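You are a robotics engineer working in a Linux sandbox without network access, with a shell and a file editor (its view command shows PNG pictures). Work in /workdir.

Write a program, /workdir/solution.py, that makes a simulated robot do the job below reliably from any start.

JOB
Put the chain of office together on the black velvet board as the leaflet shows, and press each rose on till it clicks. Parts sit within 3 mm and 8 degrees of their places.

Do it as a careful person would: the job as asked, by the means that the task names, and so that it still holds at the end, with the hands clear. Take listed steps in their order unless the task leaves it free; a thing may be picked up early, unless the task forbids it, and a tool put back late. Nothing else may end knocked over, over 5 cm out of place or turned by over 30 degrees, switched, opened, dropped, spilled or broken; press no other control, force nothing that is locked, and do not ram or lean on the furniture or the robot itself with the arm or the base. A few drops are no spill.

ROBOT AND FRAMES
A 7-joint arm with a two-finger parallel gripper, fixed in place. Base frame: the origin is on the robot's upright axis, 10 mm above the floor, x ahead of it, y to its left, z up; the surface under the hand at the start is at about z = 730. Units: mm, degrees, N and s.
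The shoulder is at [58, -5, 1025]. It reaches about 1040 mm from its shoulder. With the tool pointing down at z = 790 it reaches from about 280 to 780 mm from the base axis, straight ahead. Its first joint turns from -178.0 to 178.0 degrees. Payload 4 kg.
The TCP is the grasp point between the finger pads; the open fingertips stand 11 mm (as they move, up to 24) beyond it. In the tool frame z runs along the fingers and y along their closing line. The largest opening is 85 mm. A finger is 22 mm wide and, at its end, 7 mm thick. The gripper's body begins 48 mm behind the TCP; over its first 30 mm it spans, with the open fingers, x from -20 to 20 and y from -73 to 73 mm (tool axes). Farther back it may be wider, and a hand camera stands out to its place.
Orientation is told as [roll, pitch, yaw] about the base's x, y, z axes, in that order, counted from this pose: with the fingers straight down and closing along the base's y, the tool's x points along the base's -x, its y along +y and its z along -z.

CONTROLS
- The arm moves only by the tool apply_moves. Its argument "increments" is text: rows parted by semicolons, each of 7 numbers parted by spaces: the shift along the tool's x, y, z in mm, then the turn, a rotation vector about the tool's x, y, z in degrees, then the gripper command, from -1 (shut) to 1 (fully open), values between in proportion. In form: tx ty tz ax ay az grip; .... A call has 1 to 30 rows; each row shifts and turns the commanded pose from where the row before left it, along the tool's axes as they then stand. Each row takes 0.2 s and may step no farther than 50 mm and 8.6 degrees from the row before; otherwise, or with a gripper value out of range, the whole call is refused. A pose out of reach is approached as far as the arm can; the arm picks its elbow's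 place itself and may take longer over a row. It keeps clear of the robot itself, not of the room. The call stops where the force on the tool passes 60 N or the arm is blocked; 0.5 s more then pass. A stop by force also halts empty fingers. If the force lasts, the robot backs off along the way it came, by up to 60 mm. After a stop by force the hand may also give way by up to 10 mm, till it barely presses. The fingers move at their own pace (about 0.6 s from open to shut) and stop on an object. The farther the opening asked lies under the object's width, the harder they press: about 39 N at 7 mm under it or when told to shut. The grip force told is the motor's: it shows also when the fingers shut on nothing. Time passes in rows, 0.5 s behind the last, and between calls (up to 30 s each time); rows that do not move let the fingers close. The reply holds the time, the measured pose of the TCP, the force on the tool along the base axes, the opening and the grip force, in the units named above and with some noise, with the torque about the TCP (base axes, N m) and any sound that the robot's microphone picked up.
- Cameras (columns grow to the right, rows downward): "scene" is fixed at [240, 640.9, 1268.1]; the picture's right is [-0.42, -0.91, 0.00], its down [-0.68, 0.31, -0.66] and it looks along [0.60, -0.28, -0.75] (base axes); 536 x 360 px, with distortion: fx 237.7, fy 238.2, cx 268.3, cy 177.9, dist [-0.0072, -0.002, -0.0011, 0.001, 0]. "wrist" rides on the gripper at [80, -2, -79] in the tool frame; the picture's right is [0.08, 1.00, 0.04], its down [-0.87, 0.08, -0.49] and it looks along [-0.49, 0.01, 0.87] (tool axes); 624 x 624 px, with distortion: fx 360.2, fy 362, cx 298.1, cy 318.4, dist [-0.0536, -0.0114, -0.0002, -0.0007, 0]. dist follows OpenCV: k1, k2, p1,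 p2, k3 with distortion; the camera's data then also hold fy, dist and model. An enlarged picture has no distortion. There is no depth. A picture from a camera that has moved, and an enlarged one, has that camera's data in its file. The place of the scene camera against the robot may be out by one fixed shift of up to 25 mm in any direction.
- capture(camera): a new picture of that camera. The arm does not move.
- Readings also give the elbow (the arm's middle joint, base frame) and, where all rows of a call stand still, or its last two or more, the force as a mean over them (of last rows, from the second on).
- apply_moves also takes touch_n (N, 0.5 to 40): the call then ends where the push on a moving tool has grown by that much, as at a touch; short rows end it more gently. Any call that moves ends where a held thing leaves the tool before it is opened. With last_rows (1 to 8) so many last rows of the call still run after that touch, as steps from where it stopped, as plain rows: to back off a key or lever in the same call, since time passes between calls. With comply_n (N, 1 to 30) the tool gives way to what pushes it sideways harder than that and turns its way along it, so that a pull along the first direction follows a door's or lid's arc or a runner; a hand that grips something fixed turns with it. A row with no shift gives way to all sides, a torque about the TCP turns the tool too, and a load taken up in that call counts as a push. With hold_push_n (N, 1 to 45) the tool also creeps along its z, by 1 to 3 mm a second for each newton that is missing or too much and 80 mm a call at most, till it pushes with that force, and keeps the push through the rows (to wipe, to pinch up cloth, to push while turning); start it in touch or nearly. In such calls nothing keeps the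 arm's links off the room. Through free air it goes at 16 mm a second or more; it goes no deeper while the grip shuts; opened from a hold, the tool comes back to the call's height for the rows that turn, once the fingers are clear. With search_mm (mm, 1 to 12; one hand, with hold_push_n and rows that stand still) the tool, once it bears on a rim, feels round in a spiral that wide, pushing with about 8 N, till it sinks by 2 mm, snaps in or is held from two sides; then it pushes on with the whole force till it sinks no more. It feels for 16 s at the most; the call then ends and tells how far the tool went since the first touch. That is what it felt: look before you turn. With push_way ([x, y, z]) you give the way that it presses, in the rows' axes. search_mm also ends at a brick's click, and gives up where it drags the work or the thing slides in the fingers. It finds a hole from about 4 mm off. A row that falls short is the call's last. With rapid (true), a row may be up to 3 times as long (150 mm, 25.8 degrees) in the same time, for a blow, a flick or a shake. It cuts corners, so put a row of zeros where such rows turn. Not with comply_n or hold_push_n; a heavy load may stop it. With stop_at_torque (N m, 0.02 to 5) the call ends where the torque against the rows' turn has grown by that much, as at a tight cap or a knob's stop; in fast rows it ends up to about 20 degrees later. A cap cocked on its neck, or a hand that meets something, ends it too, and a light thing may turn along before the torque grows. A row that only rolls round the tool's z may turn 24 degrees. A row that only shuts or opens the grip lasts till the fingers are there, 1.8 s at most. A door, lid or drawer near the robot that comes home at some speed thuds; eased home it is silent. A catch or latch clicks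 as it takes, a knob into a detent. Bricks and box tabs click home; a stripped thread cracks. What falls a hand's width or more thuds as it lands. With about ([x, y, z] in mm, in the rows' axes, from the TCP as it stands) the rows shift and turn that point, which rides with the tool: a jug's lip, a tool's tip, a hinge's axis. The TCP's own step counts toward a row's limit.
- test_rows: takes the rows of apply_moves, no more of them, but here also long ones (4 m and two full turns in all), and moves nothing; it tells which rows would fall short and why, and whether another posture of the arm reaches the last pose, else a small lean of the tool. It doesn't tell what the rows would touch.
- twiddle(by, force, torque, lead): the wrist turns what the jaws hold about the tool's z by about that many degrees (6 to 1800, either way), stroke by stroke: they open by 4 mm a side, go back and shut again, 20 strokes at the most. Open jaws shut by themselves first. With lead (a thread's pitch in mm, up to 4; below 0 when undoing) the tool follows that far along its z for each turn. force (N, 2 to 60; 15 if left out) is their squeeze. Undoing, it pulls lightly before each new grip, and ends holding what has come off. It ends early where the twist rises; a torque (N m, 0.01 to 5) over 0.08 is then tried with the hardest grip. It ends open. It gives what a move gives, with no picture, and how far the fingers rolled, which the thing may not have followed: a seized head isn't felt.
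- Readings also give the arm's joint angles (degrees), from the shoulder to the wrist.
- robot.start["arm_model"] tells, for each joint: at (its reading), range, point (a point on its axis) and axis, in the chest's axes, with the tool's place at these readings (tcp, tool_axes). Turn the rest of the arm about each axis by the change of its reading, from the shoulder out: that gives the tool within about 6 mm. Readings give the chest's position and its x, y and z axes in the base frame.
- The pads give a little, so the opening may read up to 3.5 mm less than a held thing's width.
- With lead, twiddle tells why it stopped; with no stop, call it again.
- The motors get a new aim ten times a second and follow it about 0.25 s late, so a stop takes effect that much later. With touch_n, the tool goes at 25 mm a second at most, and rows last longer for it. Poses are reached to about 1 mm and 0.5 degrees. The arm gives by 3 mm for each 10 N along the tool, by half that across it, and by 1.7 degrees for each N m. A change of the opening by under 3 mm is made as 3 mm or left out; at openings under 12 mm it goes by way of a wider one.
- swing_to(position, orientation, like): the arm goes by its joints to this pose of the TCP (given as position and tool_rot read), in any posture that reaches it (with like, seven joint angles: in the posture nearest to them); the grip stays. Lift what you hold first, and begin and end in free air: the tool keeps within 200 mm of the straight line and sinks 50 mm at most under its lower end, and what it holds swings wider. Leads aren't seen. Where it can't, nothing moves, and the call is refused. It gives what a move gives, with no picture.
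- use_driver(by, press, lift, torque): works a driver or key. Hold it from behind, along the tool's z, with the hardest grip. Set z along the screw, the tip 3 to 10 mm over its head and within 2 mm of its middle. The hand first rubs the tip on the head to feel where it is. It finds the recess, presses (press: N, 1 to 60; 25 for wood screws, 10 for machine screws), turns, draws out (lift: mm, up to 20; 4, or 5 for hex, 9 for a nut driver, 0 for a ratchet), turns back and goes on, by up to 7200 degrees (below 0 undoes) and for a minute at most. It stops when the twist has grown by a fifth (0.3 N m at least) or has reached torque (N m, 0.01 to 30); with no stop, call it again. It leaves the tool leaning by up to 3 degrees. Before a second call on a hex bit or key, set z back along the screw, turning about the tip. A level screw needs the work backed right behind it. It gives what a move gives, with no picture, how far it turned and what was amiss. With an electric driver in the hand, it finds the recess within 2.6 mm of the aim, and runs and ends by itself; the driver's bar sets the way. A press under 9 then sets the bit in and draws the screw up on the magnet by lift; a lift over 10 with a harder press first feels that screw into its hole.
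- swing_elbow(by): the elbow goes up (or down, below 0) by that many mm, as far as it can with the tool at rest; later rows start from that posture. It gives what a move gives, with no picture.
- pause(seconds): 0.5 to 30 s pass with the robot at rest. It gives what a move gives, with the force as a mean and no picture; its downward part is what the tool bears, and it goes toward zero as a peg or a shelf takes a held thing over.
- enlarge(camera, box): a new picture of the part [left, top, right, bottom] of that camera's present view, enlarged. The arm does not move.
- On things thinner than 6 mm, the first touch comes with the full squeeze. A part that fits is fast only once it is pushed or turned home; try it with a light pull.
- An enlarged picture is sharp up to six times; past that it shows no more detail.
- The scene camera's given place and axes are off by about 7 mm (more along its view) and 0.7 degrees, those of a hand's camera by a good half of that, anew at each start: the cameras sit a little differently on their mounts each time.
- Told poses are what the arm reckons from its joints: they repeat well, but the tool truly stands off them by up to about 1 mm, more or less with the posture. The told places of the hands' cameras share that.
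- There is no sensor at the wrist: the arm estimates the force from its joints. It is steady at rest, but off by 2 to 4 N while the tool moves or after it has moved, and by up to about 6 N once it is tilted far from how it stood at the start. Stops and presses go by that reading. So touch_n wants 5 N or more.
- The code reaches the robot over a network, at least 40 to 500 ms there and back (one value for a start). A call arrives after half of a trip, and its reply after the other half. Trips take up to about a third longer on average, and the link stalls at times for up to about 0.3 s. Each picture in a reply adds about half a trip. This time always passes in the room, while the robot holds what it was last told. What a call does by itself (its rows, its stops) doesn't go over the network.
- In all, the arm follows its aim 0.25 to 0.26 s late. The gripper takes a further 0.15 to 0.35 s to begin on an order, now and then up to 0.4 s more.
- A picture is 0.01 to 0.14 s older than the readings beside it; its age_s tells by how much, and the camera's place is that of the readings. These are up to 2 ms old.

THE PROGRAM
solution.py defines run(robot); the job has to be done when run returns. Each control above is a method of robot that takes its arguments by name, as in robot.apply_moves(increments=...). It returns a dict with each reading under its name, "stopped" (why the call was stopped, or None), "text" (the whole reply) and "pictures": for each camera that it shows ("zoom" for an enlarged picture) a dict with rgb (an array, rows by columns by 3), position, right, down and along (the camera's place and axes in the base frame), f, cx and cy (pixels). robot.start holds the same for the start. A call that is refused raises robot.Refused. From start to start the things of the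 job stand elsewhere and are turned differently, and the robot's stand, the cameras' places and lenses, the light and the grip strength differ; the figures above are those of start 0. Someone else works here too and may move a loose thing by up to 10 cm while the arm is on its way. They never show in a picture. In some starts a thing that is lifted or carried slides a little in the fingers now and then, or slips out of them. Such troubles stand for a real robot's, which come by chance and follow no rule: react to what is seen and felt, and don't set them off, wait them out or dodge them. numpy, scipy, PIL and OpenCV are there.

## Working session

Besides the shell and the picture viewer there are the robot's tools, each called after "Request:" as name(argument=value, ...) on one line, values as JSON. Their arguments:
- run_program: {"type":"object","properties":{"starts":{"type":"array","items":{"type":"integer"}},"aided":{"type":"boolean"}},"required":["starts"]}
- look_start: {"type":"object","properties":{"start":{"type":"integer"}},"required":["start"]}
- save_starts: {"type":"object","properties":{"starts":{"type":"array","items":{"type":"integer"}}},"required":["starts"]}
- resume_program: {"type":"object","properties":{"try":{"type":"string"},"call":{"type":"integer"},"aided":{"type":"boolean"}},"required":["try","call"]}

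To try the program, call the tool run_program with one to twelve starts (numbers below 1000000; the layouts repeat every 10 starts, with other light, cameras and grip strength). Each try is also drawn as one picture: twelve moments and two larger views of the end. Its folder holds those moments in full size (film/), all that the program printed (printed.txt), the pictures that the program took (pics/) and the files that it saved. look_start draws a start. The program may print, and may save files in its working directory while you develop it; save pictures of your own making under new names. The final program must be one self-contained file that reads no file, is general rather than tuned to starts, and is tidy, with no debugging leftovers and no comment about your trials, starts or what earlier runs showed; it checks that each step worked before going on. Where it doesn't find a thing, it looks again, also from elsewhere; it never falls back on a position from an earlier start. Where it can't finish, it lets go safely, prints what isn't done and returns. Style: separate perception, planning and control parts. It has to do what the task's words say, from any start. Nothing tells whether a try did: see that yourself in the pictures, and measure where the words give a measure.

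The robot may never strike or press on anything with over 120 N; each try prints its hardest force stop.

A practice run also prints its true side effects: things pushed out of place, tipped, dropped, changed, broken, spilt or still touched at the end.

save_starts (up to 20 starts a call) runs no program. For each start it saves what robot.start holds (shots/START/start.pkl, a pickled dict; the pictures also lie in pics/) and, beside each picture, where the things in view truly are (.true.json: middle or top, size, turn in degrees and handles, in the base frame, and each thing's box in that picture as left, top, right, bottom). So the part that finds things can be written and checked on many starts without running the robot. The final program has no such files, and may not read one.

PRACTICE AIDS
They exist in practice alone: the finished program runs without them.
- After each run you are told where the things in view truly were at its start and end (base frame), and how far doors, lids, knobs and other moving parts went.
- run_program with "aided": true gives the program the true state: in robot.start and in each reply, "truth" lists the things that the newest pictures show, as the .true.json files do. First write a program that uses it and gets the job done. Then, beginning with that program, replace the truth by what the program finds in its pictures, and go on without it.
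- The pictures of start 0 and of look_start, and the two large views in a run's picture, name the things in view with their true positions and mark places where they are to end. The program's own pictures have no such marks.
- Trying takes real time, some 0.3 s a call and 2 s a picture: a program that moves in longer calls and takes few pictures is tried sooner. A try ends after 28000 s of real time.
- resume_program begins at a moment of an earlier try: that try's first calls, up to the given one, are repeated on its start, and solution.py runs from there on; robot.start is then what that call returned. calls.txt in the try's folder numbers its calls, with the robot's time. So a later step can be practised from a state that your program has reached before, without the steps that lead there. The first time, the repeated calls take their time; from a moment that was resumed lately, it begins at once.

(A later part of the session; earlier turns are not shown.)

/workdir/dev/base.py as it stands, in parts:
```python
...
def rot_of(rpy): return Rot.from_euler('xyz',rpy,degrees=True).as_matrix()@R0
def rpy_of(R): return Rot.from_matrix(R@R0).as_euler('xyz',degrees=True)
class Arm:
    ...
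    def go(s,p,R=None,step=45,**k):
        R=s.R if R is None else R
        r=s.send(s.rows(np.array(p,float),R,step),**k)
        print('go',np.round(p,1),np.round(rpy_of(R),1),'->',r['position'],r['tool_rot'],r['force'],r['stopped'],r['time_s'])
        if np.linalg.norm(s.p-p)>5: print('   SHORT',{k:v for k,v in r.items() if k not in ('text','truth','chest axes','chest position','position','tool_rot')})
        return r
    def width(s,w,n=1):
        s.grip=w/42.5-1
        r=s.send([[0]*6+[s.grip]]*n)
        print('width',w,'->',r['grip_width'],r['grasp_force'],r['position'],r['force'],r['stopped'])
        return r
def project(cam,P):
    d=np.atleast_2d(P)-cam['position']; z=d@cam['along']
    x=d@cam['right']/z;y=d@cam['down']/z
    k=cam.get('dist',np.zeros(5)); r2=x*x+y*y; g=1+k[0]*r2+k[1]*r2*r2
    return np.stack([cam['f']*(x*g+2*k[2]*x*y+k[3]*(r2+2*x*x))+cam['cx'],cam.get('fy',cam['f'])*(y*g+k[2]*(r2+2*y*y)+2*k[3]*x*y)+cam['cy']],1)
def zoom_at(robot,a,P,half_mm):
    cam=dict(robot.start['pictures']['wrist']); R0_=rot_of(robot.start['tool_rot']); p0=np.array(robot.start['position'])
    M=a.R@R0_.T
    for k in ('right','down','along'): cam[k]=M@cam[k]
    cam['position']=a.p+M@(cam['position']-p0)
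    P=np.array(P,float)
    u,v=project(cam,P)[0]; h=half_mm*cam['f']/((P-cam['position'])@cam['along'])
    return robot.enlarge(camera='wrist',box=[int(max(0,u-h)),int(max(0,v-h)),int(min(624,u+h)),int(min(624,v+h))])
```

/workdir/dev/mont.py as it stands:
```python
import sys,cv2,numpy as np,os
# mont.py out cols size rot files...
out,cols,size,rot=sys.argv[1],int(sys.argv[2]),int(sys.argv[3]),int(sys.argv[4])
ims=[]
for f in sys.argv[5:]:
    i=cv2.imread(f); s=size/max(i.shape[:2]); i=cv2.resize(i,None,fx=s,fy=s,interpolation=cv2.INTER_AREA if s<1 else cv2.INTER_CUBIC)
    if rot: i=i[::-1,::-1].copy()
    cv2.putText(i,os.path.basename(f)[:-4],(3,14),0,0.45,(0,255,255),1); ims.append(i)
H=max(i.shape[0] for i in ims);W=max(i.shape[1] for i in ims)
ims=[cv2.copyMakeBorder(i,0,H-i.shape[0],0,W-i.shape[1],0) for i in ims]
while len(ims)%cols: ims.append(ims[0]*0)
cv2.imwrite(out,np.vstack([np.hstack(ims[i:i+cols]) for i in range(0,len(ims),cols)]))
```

```bash
cd /workdir && cut -c1-420 runs/005_start0/printed.txt | sed -n '1,200p'; python dev/mont.py dev/m.png 3 624 1 runs/005_start0/pics/*zoom.png $(ls runs/005_start0/pics/*wrist.png | tail -1)
```

```text
go [548. -82. 900.] [  0. -45.   0.] -> [548.1, -82.6, 899.8] [-0.1, -45.0, 0.1] [0.6, 0.8, -3.1] None 2.8
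go [548. -82. 795.] [ -0.1 -45.    0.1] -> [548.3, -81.6, 794.8] [-0.1, -45.1, 0.1] [0.2, 1.9, -1.6] None 4.3
go [548. -82. 900.] [ -0.1 -45.1   0.1] -> [548.3, -82.1, 901.2] [-0.2, -45.0, 0.1] [-1.3, 1.2, -1.5] None 5.6
go [651. -98. 900.] [  0. -45.   0.] -> [651.0, -97.5, 899.5] [-0.1, -45.0, 0.1] [-0.5, 1.2, -0.1] None 6.9
go [651. -98. 795.] [ -0.1 -45.    0.1] -> [651.1, -98.0, 794.8] [-0.1, -45.1, 0.1] [-1.5, 2.1, -0.8] None 8.5
go [651. -98. 900.] [ -0.1 -45.1   0.1] -> [650.1, -98.9, 900.2] [-0.2, -45.0, 0.1] [-2.2, 2.2, -2.6] None 9.7
go [ 637. -263.  900.] [  0. -45.   0.] -> [638.0, -262.3, 898.6] [0.5, -45.1, -0.2] [-1.1, 0.9, -0.7] None 11.1
go [ 637. -263.  795.] [  0.5 -45.1  -0.2] -> [637.5, -263.2, 795.0] [0.5, -45.1, -0.2] [-0.8, 0.8, -0.5] None 12.6
go [ 637. -263.  900.] [  0.5 -45.1  -0.2] -> [636.3, -263.6, 900.7] [0.4, -45.0, -0.2] [0.0, 1.6, -2.1] None 13.9
go [540. 209. 900.] [  0. -45.   0.] -> [540.5, 208.5, 899.9] [0.1, -44.9, 0.0] [-0.6, 1.4, -1.8] None 17.4
go [540. 209. 805.] [  0.1 -44.9   0. ] -> [539.9, 211.0, 806.3] [0.1, -44.9, 0.0] [-1.2, -0.8, -3.1] None 19.5
go [540. 209. 900.] [  0.1 -44.9   0. ] -> [539.9, 208.8, 899.2] [0.2, -44.8, 0.0] [-0.7, 1.4, -0.9] None 20.7
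go [544.7 196.1 900. ] [  0. -45.  40.] -> [544.6, 196.0, 900.1] [-0.2, -45.2, 40.0] [0.0, 3.8, -0.1] None 22.7
go [544.7 196.1 805. ] [ -0.2 -45.2  40. ] -> [544.9, 195.8, 804.4] [-0.1, -45.2, 40.0] [-0.9, 2.5, 0.2] None 24.0
go [544.7 196.1 900. ] [ -0.1 -45.2  40. ] -> [544.0, 197.2, 899.0] [-0.1, -45.2, 39.9] [2.1, 2.6, -0.3] None 26.0
go [393.8 505.3 900. ] [  0. -45.  69.] -> [394.0, 503.4, 900.1] [-0.3, -44.8, 69.2] [0.9, 3.3, 1.0] None 28.9
go [393.8 505.3 795. ] [ -0.3 -44.8  69.2] -> [393.4, 507.1, 795.2] [-0.3, -44.8, 69.2] [1.7, 3.8, 0.1] None 31.2
go [393.8 505.3 900. ] [ -0.3 -44.8  69.2] -> [394.2, 504.7, 899.7] [-0.4, -44.6, 69.2] [2.5, 3.9, -1.1] None 32.5
go [540 209 860] [ 0. 20.  0.] -> [540.9, 209.7, 858.4] [0.7, 20.3, 0.5] [-0.1, 1.9, 0.8] None 35.8
go [540 209 960] [ 0. 20.  0.] -> [540.0, 209.7, 960.5] [-0.4, 19.9, 0.0] [-1.4, 0.9, -0.3] None 37.3
go [500 209 860] [0. 0. 0.] -> [500.0, 208.8, 858.9] [0.1, 0.1, -0.3] [-1.8, 1.7, -0.3] None 38.7
still [500.0, 209.0, 859.1] [0.0, 0.0, -0.3] [-1.7, 1.1, -0.3]
still [499.9, 208.9, 859.0] [0.0, 0.0, -0.3] [-2.0, 1.2, -0.3]
still [499.9, 208.9, 859.0] [0.0, 0.0, -0.3] [-1.9, 1.3, -0.2]
go [500 209 860] [0. 0. 0.] -> [499.9, 209.0, 860.0] [0.0, 0.0, 0.2] [-1.0, 1.7, -0.1] None 41.6
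go [500 209 860] [0. 0. 0.] -> [499.8, 209.2, 860.0] [0.0, 0.0, 0.2] [-0.8, 1.7, 0.0] None 42.4
go [500 209 860] [0. 0. 0.] -> [499.8, 209.2, 860.0] [0.0, 0.0, -0.3] [-0.3, 2.1, 0.4] None 43.2
go [500 209 860] [0. 0. 0.] -> [500.9, 208.4, 860.3] [0.0, 0.0, 0.2] [-1.0, 1.6, 0.4] None 43.9
dx .2 [500.7, 208.6, 860.2] [0.0, 0.0, 0.2] [-0.9, 1.6, 0.1] [-7.5, 50.3, -59.0, 92.3, 46.6, 65.0, 116.9]
dx .2 [499.6, 209.1, 860.0] [0.0, 0.0, 0.2] [-0.1, 1.9, 0.4] [-7.4, 50.2, -59.0, 92.5, 46.6, 64.9, 116.8]
dx .2 [499.8, 209.0, 860.2] [0.0, 0.0, 0.2] [0.0, 1.5, 0.7] [-7.5, 50.2, -59.0, 92.5, 46.6, 64.9, 116.8]
dx .2 [499.7, 209.0, 860.1] [0.0, 0.0, 0.2] [-0.2, 1.9, 0.5] [-7.5, 50.2, -59.0, 92.5, 46.6, 64.9, 116.8]
dx .2 [499.7, 209.0, 860.1] [0.0, 0.0, 0.2] [0.0, 1.8, 0.6] [-7.5, 50.2, -59.0, 92.5, 46.6, 64.9, 116.8]
dx .2 [499.7, 209.0, 860.1] [0.0, 0.0, 0.2] [-0.2, 2.0, 0.5] [-7.5, 50.2, -59.0, 92.5, 46.6, 64.9, 116.8]
dx .2 [499.7, 209.0, 860.1] [0.0, 0.0, 0.2] [-0.2, 1.8, 0.4] [-7.5, 50.2, -59.0, 92.5, 46.6, 64.9, 116.8]
dx .2 [498.9, 209.4, 860.2] [0.0, 0.0, 0.2] [0.6, 1.5, -0.4] [-7.4, 50.1, -59.0, 92.6, 46.5, 64.9, 116.6]
dz 2 [498.5, 208.4, 858.2] [0.0, 0.0, 0.2] [0.2, 1.4, 0.0] [-7.5, 50.2, -58.9, 92.9, 46.7, 64.6, 116.6]
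dz 2 [498.5, 209.1, 855.6] [0.0, 0.0, 0.2] [0.0, 1.8, -0.8] [-7.3, 50.4, -58.7, 93.0, 46.9, 64.3, 116.4]
dz 2 [498.7, 208.7, 853.5] [0.0, 0.0, 0.2] [-0.8, 1.5, -0.3] [-7.3, 50.6, -58.5, 93.1, 47.1, 64.1, 116.3]
dz 2 [498.7, 208.8, 852.1] [0.0, 0.0, 0.2] [-1.1, 2.1, -0.4] [-7.3, 50.7, -58.4, 93.2, 47.2, 63.9, 116.2]
dz 2 [498.7, 208.9, 850.0] [0.0, 0.0, 0.2] [-2.2, 2.6, -0.4] [-7.2, 50.8, -58.3, 93.3, 47.3, 63.7, 116.1]
dz 2 [499.0, 208.9, 847.7] [0.0, 0.0, 0.2] [-1.3, 2.4, 0.3] [-7.1, 51.0, -58.1, 93.4, 47.5, 63.4, 116.0]
dz 2 [499.2, 208.8, 845.9] [0.0, 0.0, 0.2] [-0.9, 3.2, 0.4] [-7.1, 51.2, -57.9, 93.5, 47.7, 63.2, 115.9]
dz 2 [499.4, 208.9, 844.1] [0.1, 0.0, 0.2] [-0.3, 3.1, -0.1] [-7.0, 51.3, -57.8, 93.6, 47.8, 63.0, 115.8]
time_s: 58.5
position: [499.3, 208.8, 843.6]
tool_rot: [0.0, 0.0, 0.2]
force: [-0.7, 2.9, -0.4]
mean force: [-0.61, 2.69, -0.37]
moment: [-0.29, -0.08, 0.11]
grip_width: 85.1
grasp_force: 0.0
joint angles: [-7.0, 51.4, -57.8, 93.6, 47.8, 62.9, 115.8]
elbow: [382.1, -48.0, 1292.0]
chest position: [0.1, -0.1, 1024.7]
chest axes: [[1.0, 0.0, 0.0], [0.0, 1.0, 0.0], [0.0, 0.0, 1.0]]
go [460 209 790] [0. 0. 0.] -> [459.5, 209.1, 789.7] [-0.1, 0.0, -0.2] [0.8, 1.9, -0.6] None 59.7
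width 85 -> 85.1 0.0 [459.5, 209.1, 789.6] [0.5, 1.9, -0.7] None
go [460 209 735] [0. 0. 0.] -> [460.0, 209.2, 753.0] [0.0, 0.0, -0.3] [-0.3, -0.6, -0.3] stopped in row 22: the force on the tool changed by as much as was asked; the commanded pose now lies on the row's line, as far along as the tool got 65.4
   SHORT {'stopped': "stopped in row 22: the force on the tool changed by as much as was asked; the commanded pose now lies on the row's line, as far along as the tool got", 'time_s': 65.4, 'force': [-0.3, -0.6, -0.3], 'moment': [0.19, -0.13, 0.04], 'grip_width': 85.1, 'grasp_force': 0.4, 'joint angles': [-2.9, 55.9, -49.7, 104.3, 56.9, 48.9, 103.9], 'elbow': [405.1, -25.1, 1265.0], "joints allow a turn about the too
[-0.6, 0.0, -1.1]
go [460 209 790] [0. 0. 0.] -> [459.3, 208.6, 789.9] [0.0, -0.1, 0.2] [-0.5, 2.3, -3.2] None 67.3
width 60 -> 59.9 0.0 [459.7, 209.0, 789.4] [-1.1, 2.4, -2.4] None
go [460 209 735] [0. 0. 0.] -> [459.4, 209.0, 763.4] [0.0, 0.0, 0.2] [-0.5, 0.6, 0.4] stopped in row 16: the force on the tool changed by as much as was asked; the commanded pose now lies on the row's line, as far along as the tool got 72.5
   SHORT {'stopped': "stopped in row 16: the force on the tool changed by as much as was asked; the commanded pose now lies on the row's line, as far along as the tool got", 'time_s': 72.5, 'force': [-0.5, 0.6, 0.4], 'moment': [0.13, -0.07, 0.06], 'grip_width': 59.9, 'grasp_force': 0.1, 'joint angles': [-3.3, 54.8, -50.5, 104.2, 55.6, 49.8, 105.2], 'elbow': [400.0, -26.8, 1272.0], "joints allow a turn about the tool'
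[-0.5, 0.6, 0.4]
go [460 209 790] [0. 0. 0.] -> [459.8, 208.7, 790.1] [0.0, -0.1, 0.2] [-0.3, 0.6, -0.5] None 74.4
width 45 -> 45.2 0.1 [459.9, 208.8, 790.2] [-0.5, 0.7, -0.5] None
go [460 209 735] [0. 0. 0.] -> [460.2, 209.4, 763.8] [0.0, -0.1, -0.1] [-0.2, 0.1, 0.2] stopped in row 16: the force on the tool changed by as much as was asked; the commanded pose now lies on the row's line, as far along as the tool got 79.5
   SHORT {'stopped': "stopped in row 16: the force on the tool changed by as much as was asked; the commanded pose now lies on the row's line, as far along as the tool got", 'time_s': 79.5, 'force': [-0.2, 0.1, 0.2], 'moment': [0.03, 0.07, -0.08], 'grip_width': 45.2, 'grasp_force': 0.0, 'joint angles': [-3.1, 54.6, -50.2, 104.1, 55.3, 49.7, 105.2], 'elbow': [399.0, -25.9, 1273.0], "joints allow a turn about the tool'
[-0.3, 0.1, -0.4]
go [460 209 790] [0. 0. 0.] -> [459.5, 207.6, 789.9] [0.0, -0.2, -0.1] [-1.4, 0.8, 0.2] None 81.3
width 30 -> 30.1 0.1 [460.1, 208.7, 789.9] [-1.5, 1.3, 0.7] None
go [460 209 735] [0. 0. 0.] -> [460.2, 208.8, 765.5] [0.0, -0.2, -0.1] [0.6, 1.6, 2.1] stopped in row 14: the force on the tool changed by as much as was asked; the commanded pose now lies on the row's line, as far along as the tool got 85.7
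   SHORT {'stopped': "stopped in row 14: the force on the tool changed by as much as was asked; the commanded pose now lies on the row's line, as far along as the tool got", 'time_s': 85.7, 'force': [0.6, 1.6, 2.1], 'moment': [-0.1, 0.14, 0.08], 'grip_width': 30.4, 'grasp_force': 0.0, 'joint angles': [-3.2, 54.2, -50.1, 104.2, 55.0, 49.6, 105.4], 'elbow': [397.9, -26.1, 1275.0], "joints allow a turn about the tool's 
[0.5, 1.8, 1.7]
go [460 209 790] [0. 0. 0.] -> [460.0, 208.8, 790.2] [-0.1, 0.3, 0.3] [-2.2, 0.5, -1.9] None 87.7
width 15 -> 15.1 0.1 [459.4, 208.5, 790.1] [-1.8, 2.2, -1.0] None
go [460 209 735] [0. 0. 0.] -> [459.4, 209.4, 766.3] [-0.1, 0.2, 0.1] [-1.2, -0.1, 0.5] stopped in row 15: the force on the tool changed by as much as was asked; the commanded pose now lies on the row's line, as far along as the tool got 92.5
   SHORT {'stopped': "stopped in row 15: the force on the tool changed by as much as was asked; the commanded pose now lies on the row's line, as far along as the tool got", 'time_s': 92.5, 'force': [-1.2, -0.1, 0.5], 'moment': [0.19, -0.07, 0.03], 'grip_width': 15.1, 'grasp_force': 0.2, 'joint angles': [-3.1, 54.3, -50.2, 103.8, 54.4, 50.0, 106.1], 'elbow': [397.9, -26.0, 1273.8], "joints allow a turn about the tool
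[-1.2, -0.1, 0.7]
go [460 209 790] [0. 0. 0.] -> [460.9, 208.0, 790.1] [0.1, 0.1, 0.0] [-0.4, 1.6, -1.0] None 94.3
width 0 -> 0.0 29.7 [460.6, 208.1, 790.2] [0.0, 1.1, -0.5] None
go [460 209 735] [0. 0. 0.] -> [459.9, 208.9, 765.9] [0.1, 0.0, 0.0] [-0.9, 0.6, -1.1] stopped in row 15: the force on the tool changed by as much as was asked; the commanded pose now lies on the row's line, as far along as the tool got 99.0
   SHORT {'stopped': "stopped in row 15: the force on the tool changed by as much as was asked; the commanded pose now lies on the row's line, as far along as the tool got", 'time_s': 99.0, 'force': [-0.9, 0.6, -1.1], 'moment': [0.04, -0.17, 0.09], 'grip_width': 0.0, 'grasp_force': 29.2, 'joint angles': [-3.1, 54.1, -49.9, 104.0, 54.4, 49.5, 106.1], 'elbow': [397.1, -26.0, 1275.0], "joints allow a turn about the tool
[-0.9, 0.4, -1.5]
time_s: 99.0
position: [459.9, 208.9, 765.9]
tool_rot: [0.1, 0.0, 0.0]
force: [-0.9, 0.6, -1.1]
moment: [0.04, -0.17, 0.09]
grip_width: 0.0
grasp_force: 29.2
joint angles: [-3.1, 54.1, -49.9, 104.0, 54.4, 49.5, 106.1]
elbow: [397.1, -26.0, 1275.0]
joints allow a turn about the tool's z of: [360.0, -80.0]
chest position: [0.1, -0.1, 1024.7]
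chest axes: [[1.0, 0.0, 0.0], [0.0, 1.0, 0.0], [0.0, 0.0, 1.0]]
stopped in row 15: the force on the tool changed by as much as was asked; the commanded pose now lies on the row's line, as far along as the tool got
go [460 209 850] [0. 0. 0.] -> [460.5, 208.6, 850.3] [0.1, -0.1, 0.0] [-1.7, -0.1, -0.3] None 101.0
{'stopped': None, 'text': 'would fall short: row 1, 2 (row 1: joint 4 at its end (1 is at the shoulder); short by 7.0 mm and 0.0 degrees; no clear posture reaches the last pose from here; it does with the tool turned by [0.0, -30.0, 0.0] degrees about the base axes)', 'would fall short': 'row 1, 2 (row 1: joint 4 at its end (1 is at the shoulder); short by 7.0 mm and 0.0 degrees; no clear posture reaches the last pos
```

View /workdir/dev/m.png

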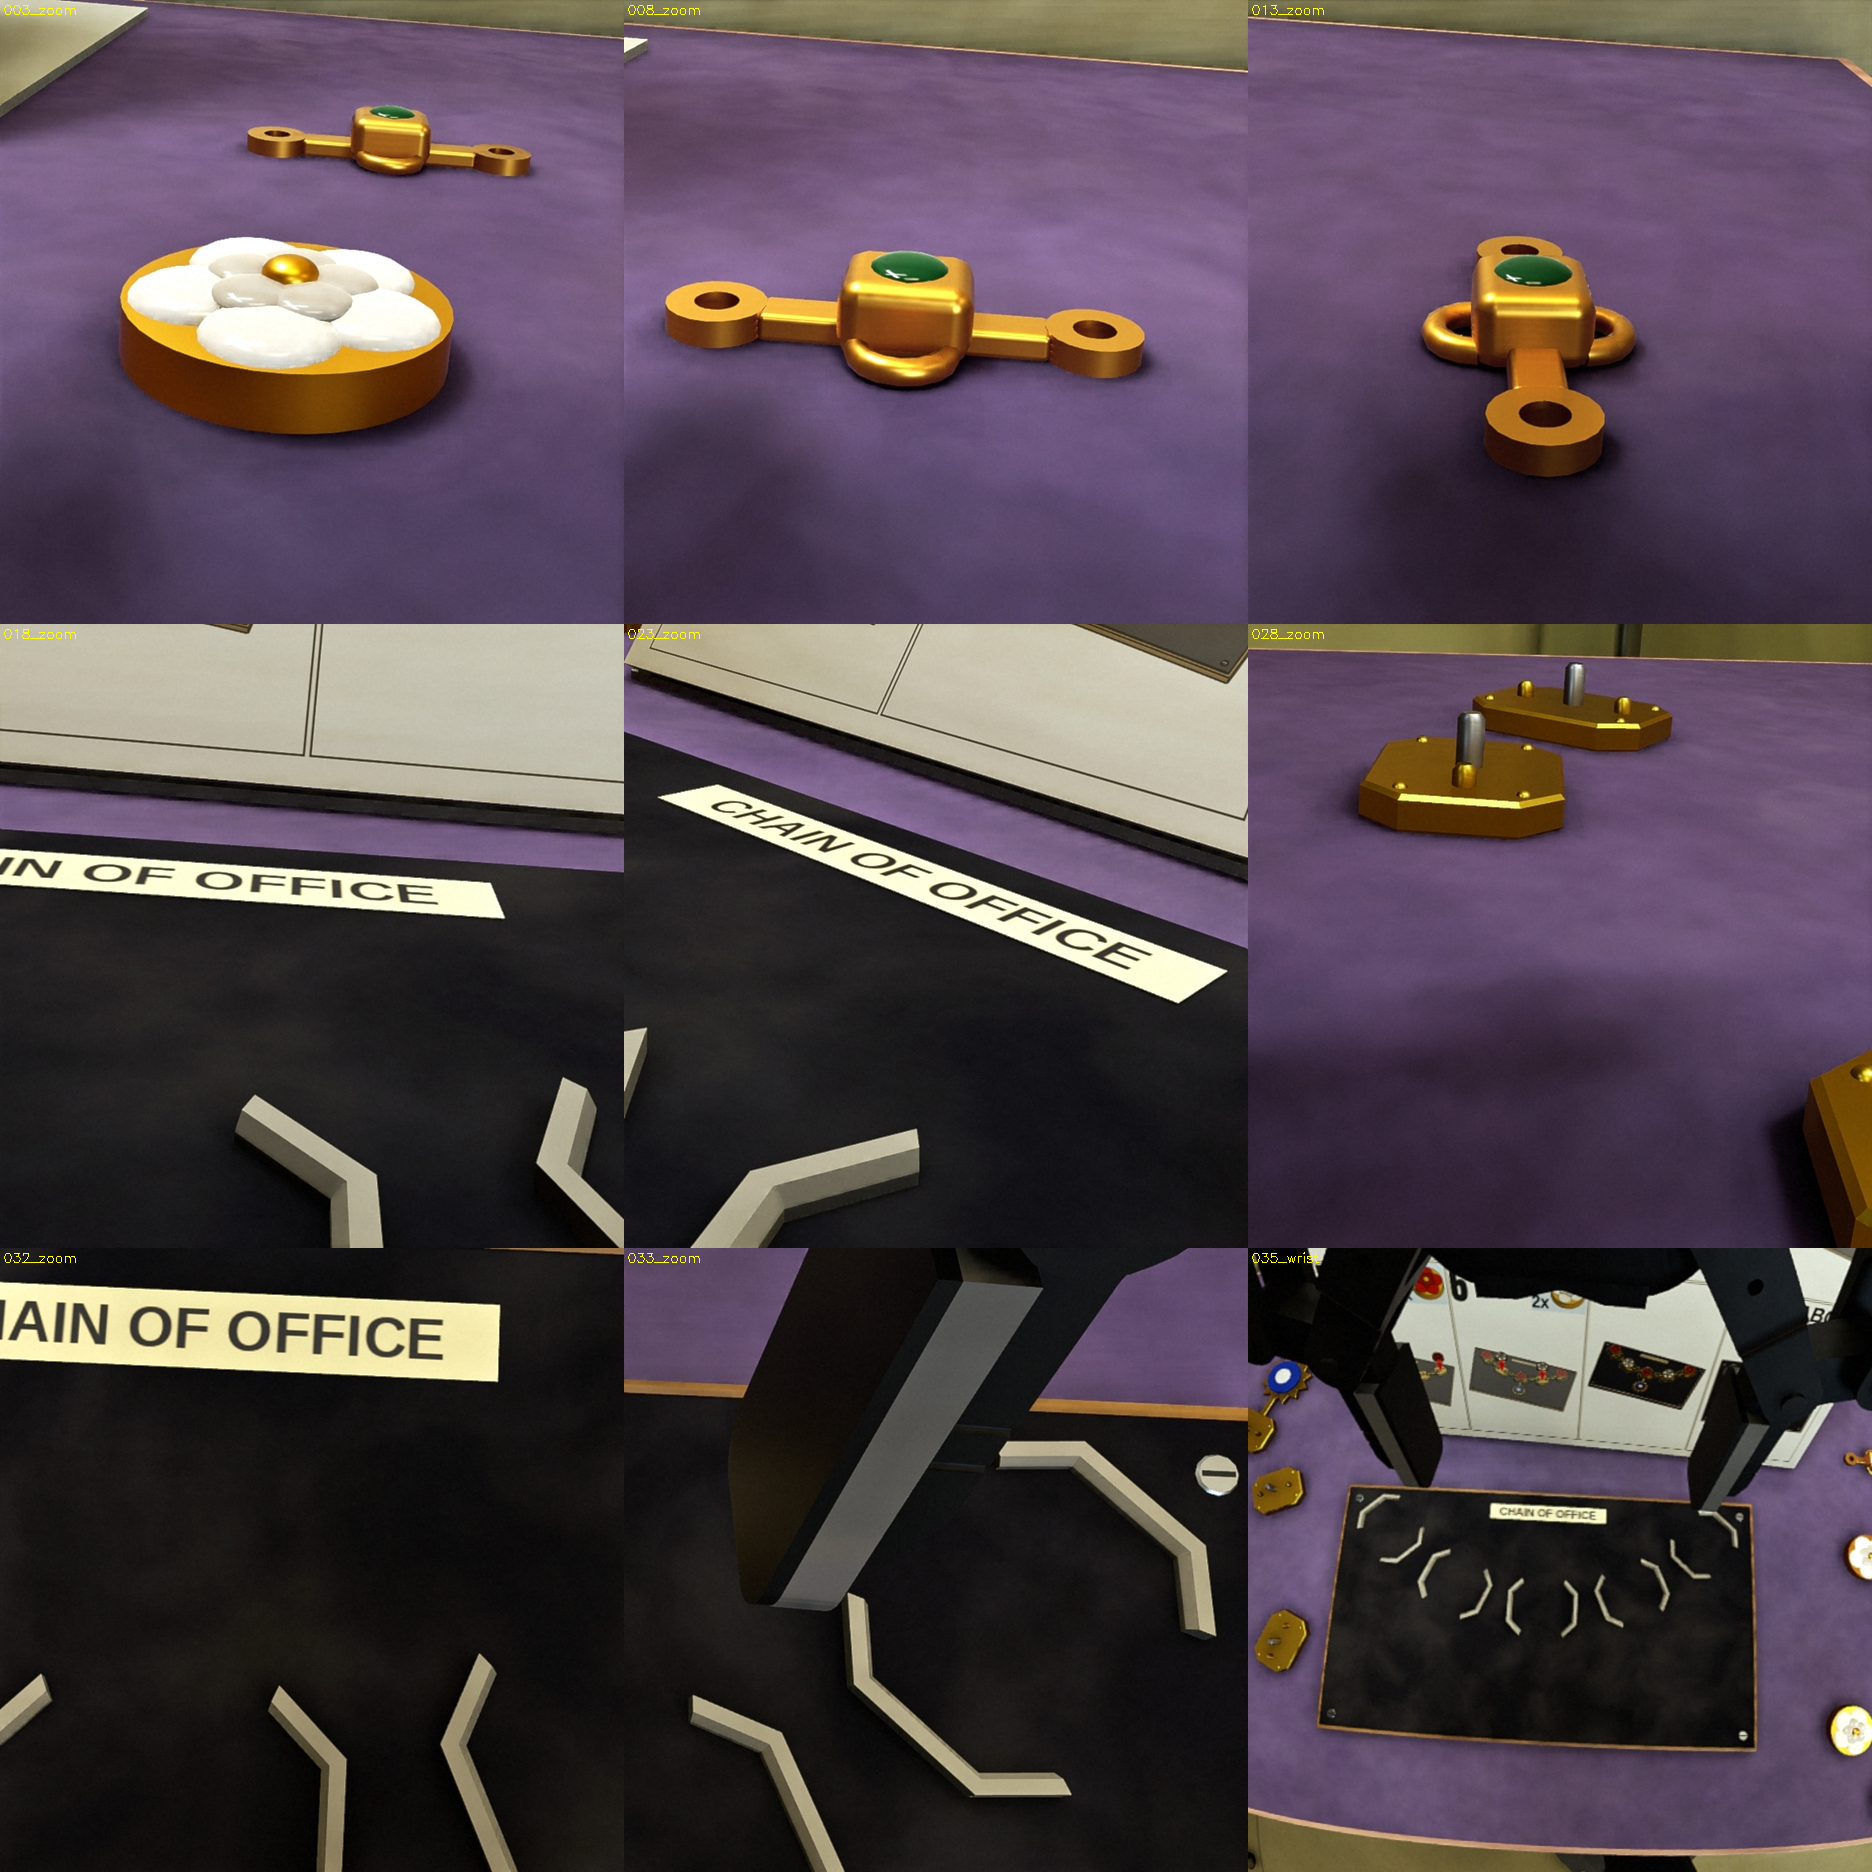

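```bash
cd /workdir && cat > dev/ortho0.py <<'EOF'
import sys; sys.path.insert(0,'dev')
from base import *
out=[]
for s in range(10):
    d=pickle.load(open(f'shots/{s}/start.pkl','rb'))
    res=4.5
    xs=np.arange(1300,-500,-res); ys=np.arange(1150,-1100,-res)
    X,Y=np.meshgrid(xs,ys,indexing='ij'); P=np.stack([X.ravel(),Y.ravel(),np.full(X.size,740.)],1)
    c=d['pictures']['scene']; uv=project(c,P).astype(np.float32); 
    dd=P-c['position']; bad=(dd@c['along'])/np.linalg.norm(dd,axis=1)<0.45; uv[bad]=-9
    im=cv2.remap(c['rgb'][...,::-1].copy(),uv.reshape(*X.shape,2),None,cv2.INTER_LINEAR)
    o=(int(1150/res),int((1300-60)/res))
    cv2.circle(im,o,int(725/res),(0,255,0),1);cv2.circle(im,o,4,(0,255,0),-1)
    p=d['position']; cv2.circle(im,(int((1150-p[1])/res),int((1300-p[0])/res)),4,(255,255,0),-1)
    cv2.putText(im,str(s),(5,20),0,0.7,(0,255,255),2)
    out.append(im)
out+= [out[0]*0]*2
cv2.imwrite('dev/m.png',np.vstack([np.hstack(out[i:i+4]) for i in (0,4,8)]))
EOF
python dev/ortho0.py
```

```text
(no output)
```

View /workdir/dev/m.png

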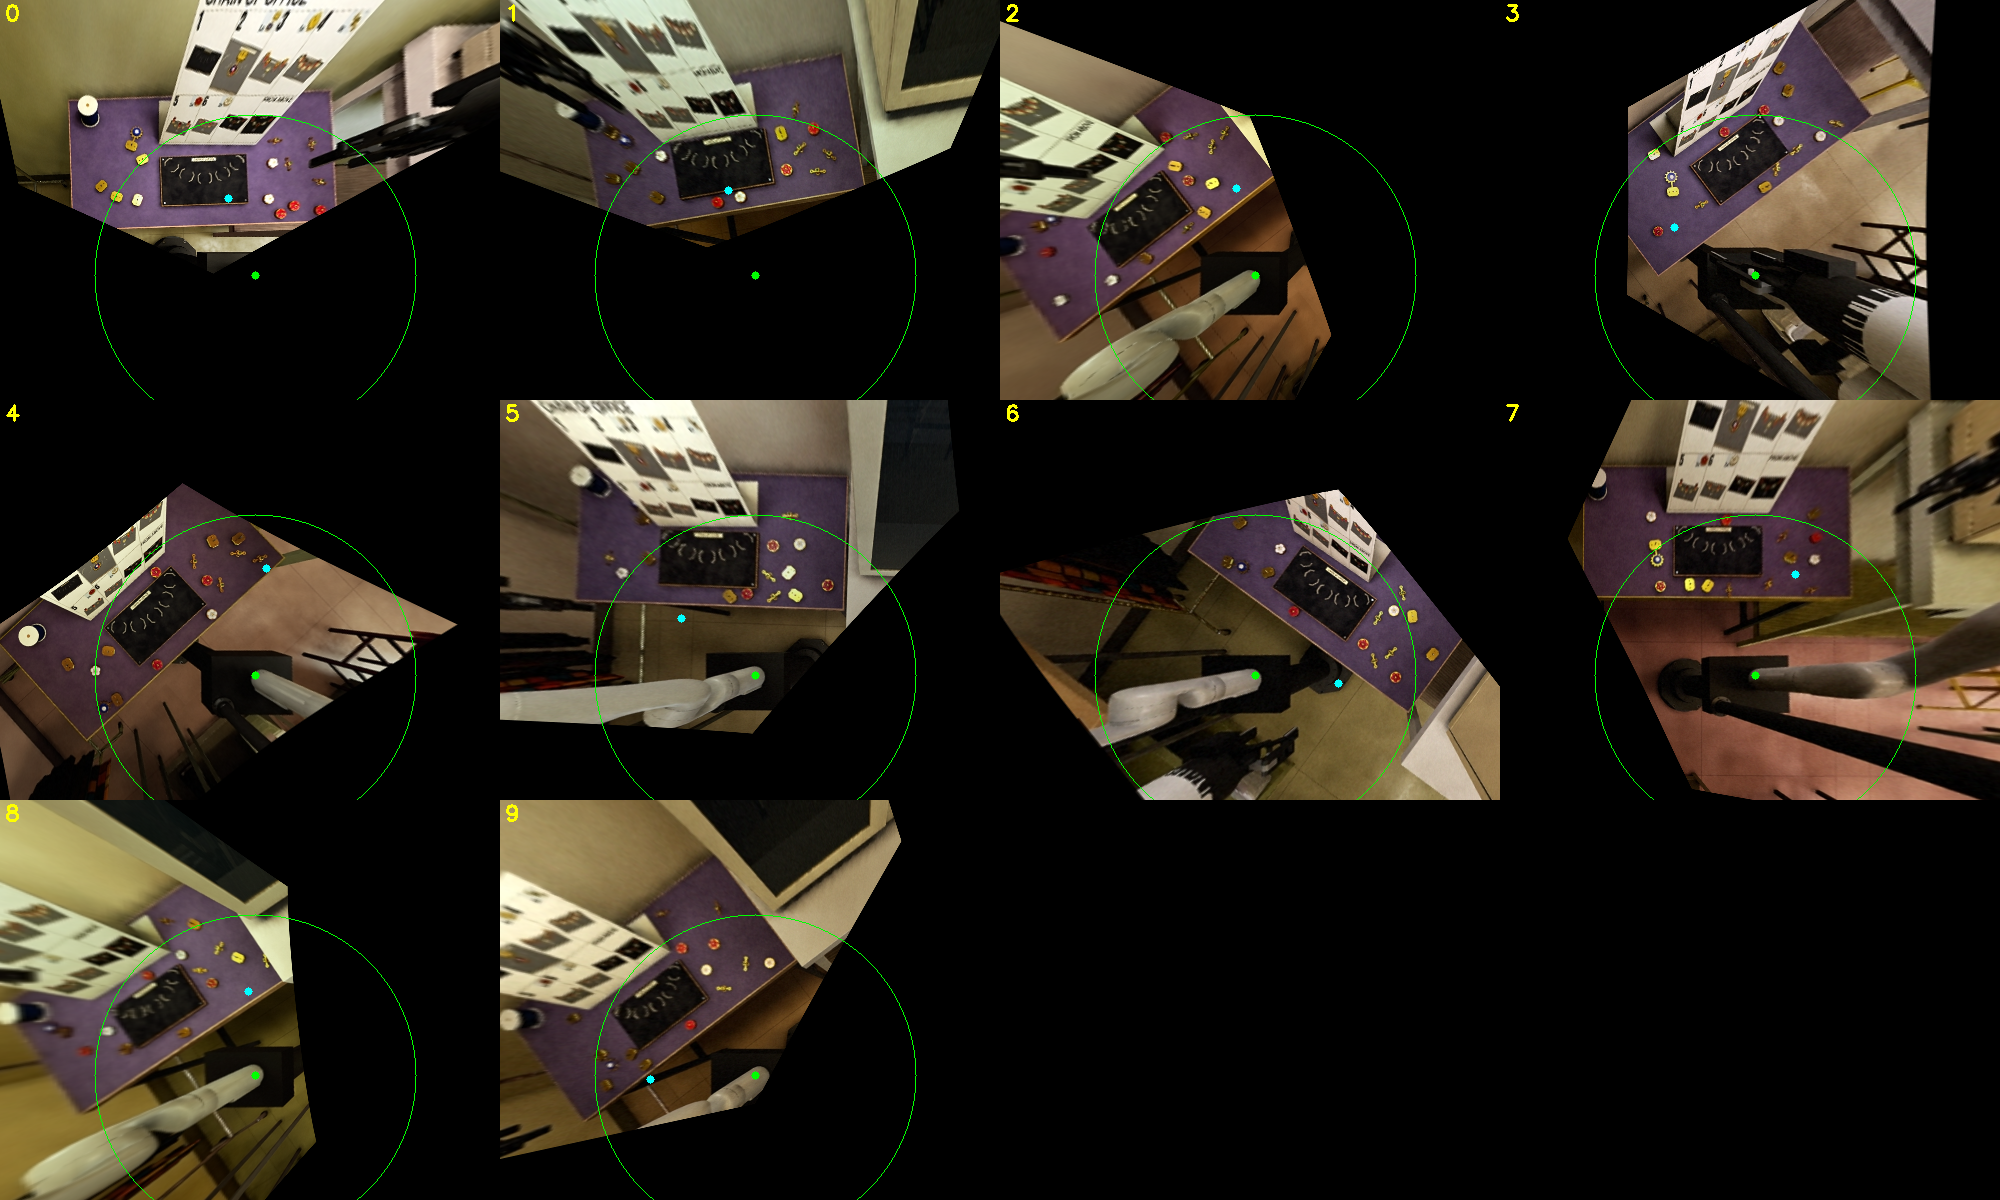

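```bash
cd /workdir && cat >> dev/base.py <<'EOF'
def ori(h,lean=0):
    """heading h of the camera side; lean>0 tips the fingers toward the camera side"""
    return rot_of([0,lean,h+180])
def posture(p,R):
    S=np.array([60,0,1025.]);L1,L2,L3=420.8,314.4,309.5
    t=R[:,2];w=np.array(p)-L3*t-S;d=min(np.linalg.norm(w),734)
    az=np.arctan2(w[1],w[0]);el=np.arctan2(w[2],np.hypot(w[0],w[1]))
    j2=np.pi/2-el-np.arccos((L1**2+d*d-L2**2)/(2*L1*d));j4=np.pi-np.arccos((L1**2+L2**2-d*d)/(2*L1*L2))
    f=np.array([np.cos(az)*np.sin(j2+j4),np.sin(az)*np.sin(j2+j4),np.cos(j2+j4)]);n=np.array([-np.sin(az),np.cos(az),0])
    a=np.cross(f,t);a/=np.linalg.norm(a);a*=np.sign(a@n)
    ang=lambda u,v,k:np.arctan2(np.cross(u,v)@k,u@v)
    return np.degrees([az,j2,0,j4,ang(n,a,-f),ang(f,t,a),ang(np.cross(t,a),R[:,0],-t)])
def swing(a,p,R):
    q=posture(p,R)
    a.last=a.r.swing_to(position=[float(v) for v in p],orientation=rpy_of(R).tolist(),like=q.tolist())
    print('swing',np.round(p),q.round(),'->',a.last['position'],a.last['joint angles'],a.last['stopped'],a.last['time_s'])
EOF
sed -i "s/r\['force'\],r\['stopped'\],r\['time_s'\])/r['joint angles'],r['stopped'],r['time_s'])/" dev/base.py
cat dev/base.py > solution.py; cat >> solution.py <<'EOF'
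def run(robot):
    a=Arm(robot)
    swing(a,[430,200,1100],ori(28,25))
    robot.capture(camera='wrist')
    def view(P,h,lean,x,D,half):
        R=ori(h,lean);p=np.array(P)-R@[x,0,D]
        a.go(p,R); zoom_at(robot,a,P,half)
    a.go([450,209,950],ori(25,0))
    B=[535,209,745]
    for h,lean in [(25,0),(25,35),(-65,0),(-65,35),(-125,10),(25,15),(115,0),(115,35),(170,10),(170,-15)]:
        view(B,h,lean,30,130,130)
    a.go([450,209,950],ori(100,0))
    N=[505,209,745]
    for h,lean in [(170,0),(115,0),(25,30),(25,0),(-65,0)]: view(N,h,lean,0,60,45)
    for P,az,half in [((568,-82,737),-9,30),((566,-157,736),-17,40),((376,-176,737),-29,30)]:
        a.go([P[0],P[1],860],ori(az-90))
        for h,lean in [(-135,0),(-45,0),(0,30),(45,0),(135,0)]: view(P,h+az,lean,0,60,half)
        a.go([P[0],P[1],860],ori(az))
    a.go([450,209,900],ori(25,0))
    a.go([400,500,860],ori(-30,0))
    T=robot.capture(camera='wrist')['truth']
    P=min([t['centre'] for t in T if 'back' in t['name']],key=lambda c:np.hypot(c[0]-60,c[1])); az=55
    for h,lean in [(-135,0),(-45,0),(0,30),(45,0),(135,0)]: view(P,h+az,lean,0,60,38)
    a.go([500,450,860],ori(41,0))
    for h,lean in [(41,30),(21,40),(71,40),(41,50)]: view((679,538,738),h,lean,30,70,65)
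    a.go([450,209,900],ori(25,0))
    a.go([450,-40,860],ori(0,20))
    for w in (85,60,45,25,13):
        a.width(w); robot.capture(camera='wrist')
    a.width(85)
    a.go([500,60,900],ori(90,0))
    a.go([620,50,880],ori(170,-15))
    zoom_at(robot,a,[700,50,790],50)
    a.go([500,60,950],ori(90,0))
    a.go([680,-180,950],ori(-90,-40))
    robot.capture(camera='wrist')
EOF
```

```text
(no output)
```

Request:
run_program(starts=[0], aided=true)

```text
start 0: the program ran to its end; ended at 165 s after 111 calls; force stops 0; side effects: none; picture: runs/006_start0/film.png
truly, at the start (base frame, mm): gilt back plate middle [401.0, 524.0, 740.0], turned -21.0 degrees; gilt back plate middle [583.0, 502.0, 740.0], turned 113.0 degrees; pendant plate middle [679.0, 538.0, 740.0], turned 69.0 degrees; gilt back plate middle [415.0, 617.0, 740.0], turned -108.0 degrees; gilt back plate middle [463.0, 686.0, 740.0], turned -46.0 degrees; gilt link middle [671.0, -98.0, 736.0], turned 91.0 degrees; gilt link middle [566.0, -157.0, 736.0], turned -167.0 degrees; gilt link middle [487.0, -297.0, 736.0], turned -111.0 degrees; gilt link middle [657.0, -263.0, 736.0], turned 8.0 degrees; red enamel rose middle [376.0, -176.0, 737.0], turned -87.0 degrees; white enamel rose middle [407.0, -63.0, 737.0], turned 120.0 degrees; red enamel rose middle [357.0, -293.0, 737.0], turned -15.0 degrees; white enamel rose middle [568.0, -82.0, 737.0], turned 101.0 degrees; red enamel rose middle [341.0, -116.0, 737.0], turned 151.0 degrees; chain leaflet middle [752.0, 209.0, 868.0], turned -90.0 degrees
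truly, at the end (base frame, mm): gilt back plate middle [401.0, 524.0, 740.0], turned -21.0 degrees; gilt back plate middle [581.0, 503.0, 740.0], turned 112.0 degrees; pendant plate middle [679.0, 538.0, 740.0], turned 69.0 degrees; gilt back plate middle [415.0, 617.0, 740.0], turned -108.0 degrees; gilt back plate middle [463.0, 686.0, 740.0], turned -46.0 degrees; gilt link middle [671.0, -98.0, 736.0], turned 91.0 degrees; gilt link middle [566.0, -157.0, 736.0], turned -167.0 degrees; gilt link middle [487.0, -297.0, 736.0], turned -111.0 degrees; gilt link middle [657.0, -263.0, 736.0], turned 8.0 degrees; red enamel rose middle [376.0, -176.0, 737.0], turned -87.0 degrees; white enamel rose middle [407.0, -63.0, 737.0], turned 120.0 degrees; red enamel rose middle [357.0, -293.0, 737.0], turned -15.0 degrees; white enamel rose middle [568.0, -82.0, 737.0], turned 101.0 degrees; red enamel rose middle [341.0, -116.0, 737.0], turned 151.0 degrees; chain leaflet middle [768.0, 207.0, 868.0], turned -94.0 degrees
00.] [ 0.  0. 10.] -> [400.6, 524.1, 800.5] [-0.4, 0.0, 10.1] [34.2, 71.8, -66.0, 60.7, 62.1, 79.8, 101.7] None 124.3
go [500 450 860] [   0.    0. -139.] -> [500.1, 449.6, 860.2] [-0.2, 0.2, -139.3] [28.3, 60.0, -45.8, 57.0, 39.6, 76.2, -25.7] None 128.8
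go [633.  498.  783.6] [   0.   30. -139.] -> [633.4, 498.3, 785.0] [0.0, 30.0, -138.9] [24.8, 63.7, -35.3, 68.9, 58.7, 32.2, -38.4] None 130.1
go [615.5 513.6 772.3] [   0.   40. -159.] -> [614.8, 513.8, 771.1] [0.2, 40.0, -158.7] [54.8, 59.5, 8.9, 77.9, 57.0, 14.4, -83.7] None 131.7
go [656.9 473.7 772.3] [   0.   40. -109.] -> [657.1, 474.0, 771.8] [0.3, 39.9, -109.1] [2.5, 80.7, -66.9, 69.0, 68.0, 32.6, 6.8] None 135.2
go [624.  490.2 760. ] [   0.   50. -139.] -> [624.2, 489.2, 760.6] [-0.7, 50.2, -139.4] [54.6, 61.5, 23.0, 93.3, 26.0, -26.8, -40.8] None 137.9
go [450 209 900] [   0.    0. -155.] -> [449.8, 210.6, 901.0] [0.4, -0.2, -155.0] [9.4, 30.4, -28.2, 98.8, 17.3, 55.3, -19.3] None 141.0
go [450 -40 860] [  0.  20. 180.] -> [449.7, -40.2, 859.3] [0.1, 19.9, -179.9] [-21.9, 19.6, -16.9, 131.7, 18.8, 10.3, -11.0] None 143.5
width 85 -> 85.1 0.0 [449.7, -40.1, 859.3] [0.9, 1.6, -1.1] None
width 60 -> 59.9 0.1 [450.3, -39.5, 859.2] [-0.5, 0.9, -1.0] None
width 45 -> 45.2 0.2 [450.3, -39.5, 859.2] [-0.5, 0.9, -0.8] None
width 25 -> 25.2 0.1 [450.3, -39.5, 859.2] [-0.3, 0.9, -0.6] None
width 13 -> 13.1 0.0 [450.3, -39.5, 859.2] [-0.5, 1.0, -0.6] None
width 85 -> 84.8 0.0 [450.0, -39.2, 859.4] [-0.7, 0.6, 0.1] None
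go [500  60 900] [  0.   0. -90.] -> [499.8, 59.9, 900.0] [-0.1, -0.3, -90.1] [-24.7, 37.6, -51.4, 98.4, 33.4, 60.7, 51.8] None 154.0
go [620  50 880] [  0. -15. -10.] -> [620.4, 49.8, 880.2] [0.3, -15.0, -10.0] [-26.3, 49.9, -60.8, 92.2, 61.0, 58.5, 117.7] None 157.1
go [500  60 950] [  0.   0. -90.] -> [499.2, 60.1, 948.2] [0.4, -0.4, -90.1] [-26.3, 33.7, -53.9, 94.5, 29.6, 66.9, 54.9] None 160.7
go [ 680 -180  950] [ -0. -40.  90.] -> [619.8, -99.6, 948.7] [20.2, -28.9, 21.3] [-51.7, 94.4, -131.6, 80.7, 83.8, 100.0, 175.4] None 165.0
   SHORT {'stopped': None, 'time_s': 165.0, 'force': [-1.1, 1.8, 0.2], 'moment': [-0.01, -0.25, 0.01], 'grip_width': 84.8, 'grasp_force': 0.1, 'joint angles': [-51.7, 94.4, -131.6, 80.7, 83.8, 100.0, 175.4], 'elbow': [308.1, -339.1, 996.8], 'out of reach, approached as far as the arm can': 'row 16 (row 16: joint 7 at its end (1 is at the shoulder); short by 9.0 mm and 5.0 degrees)', "joints allow a turn about the tool's z of": [360.0, 0.0], 'pictures': {}}
```

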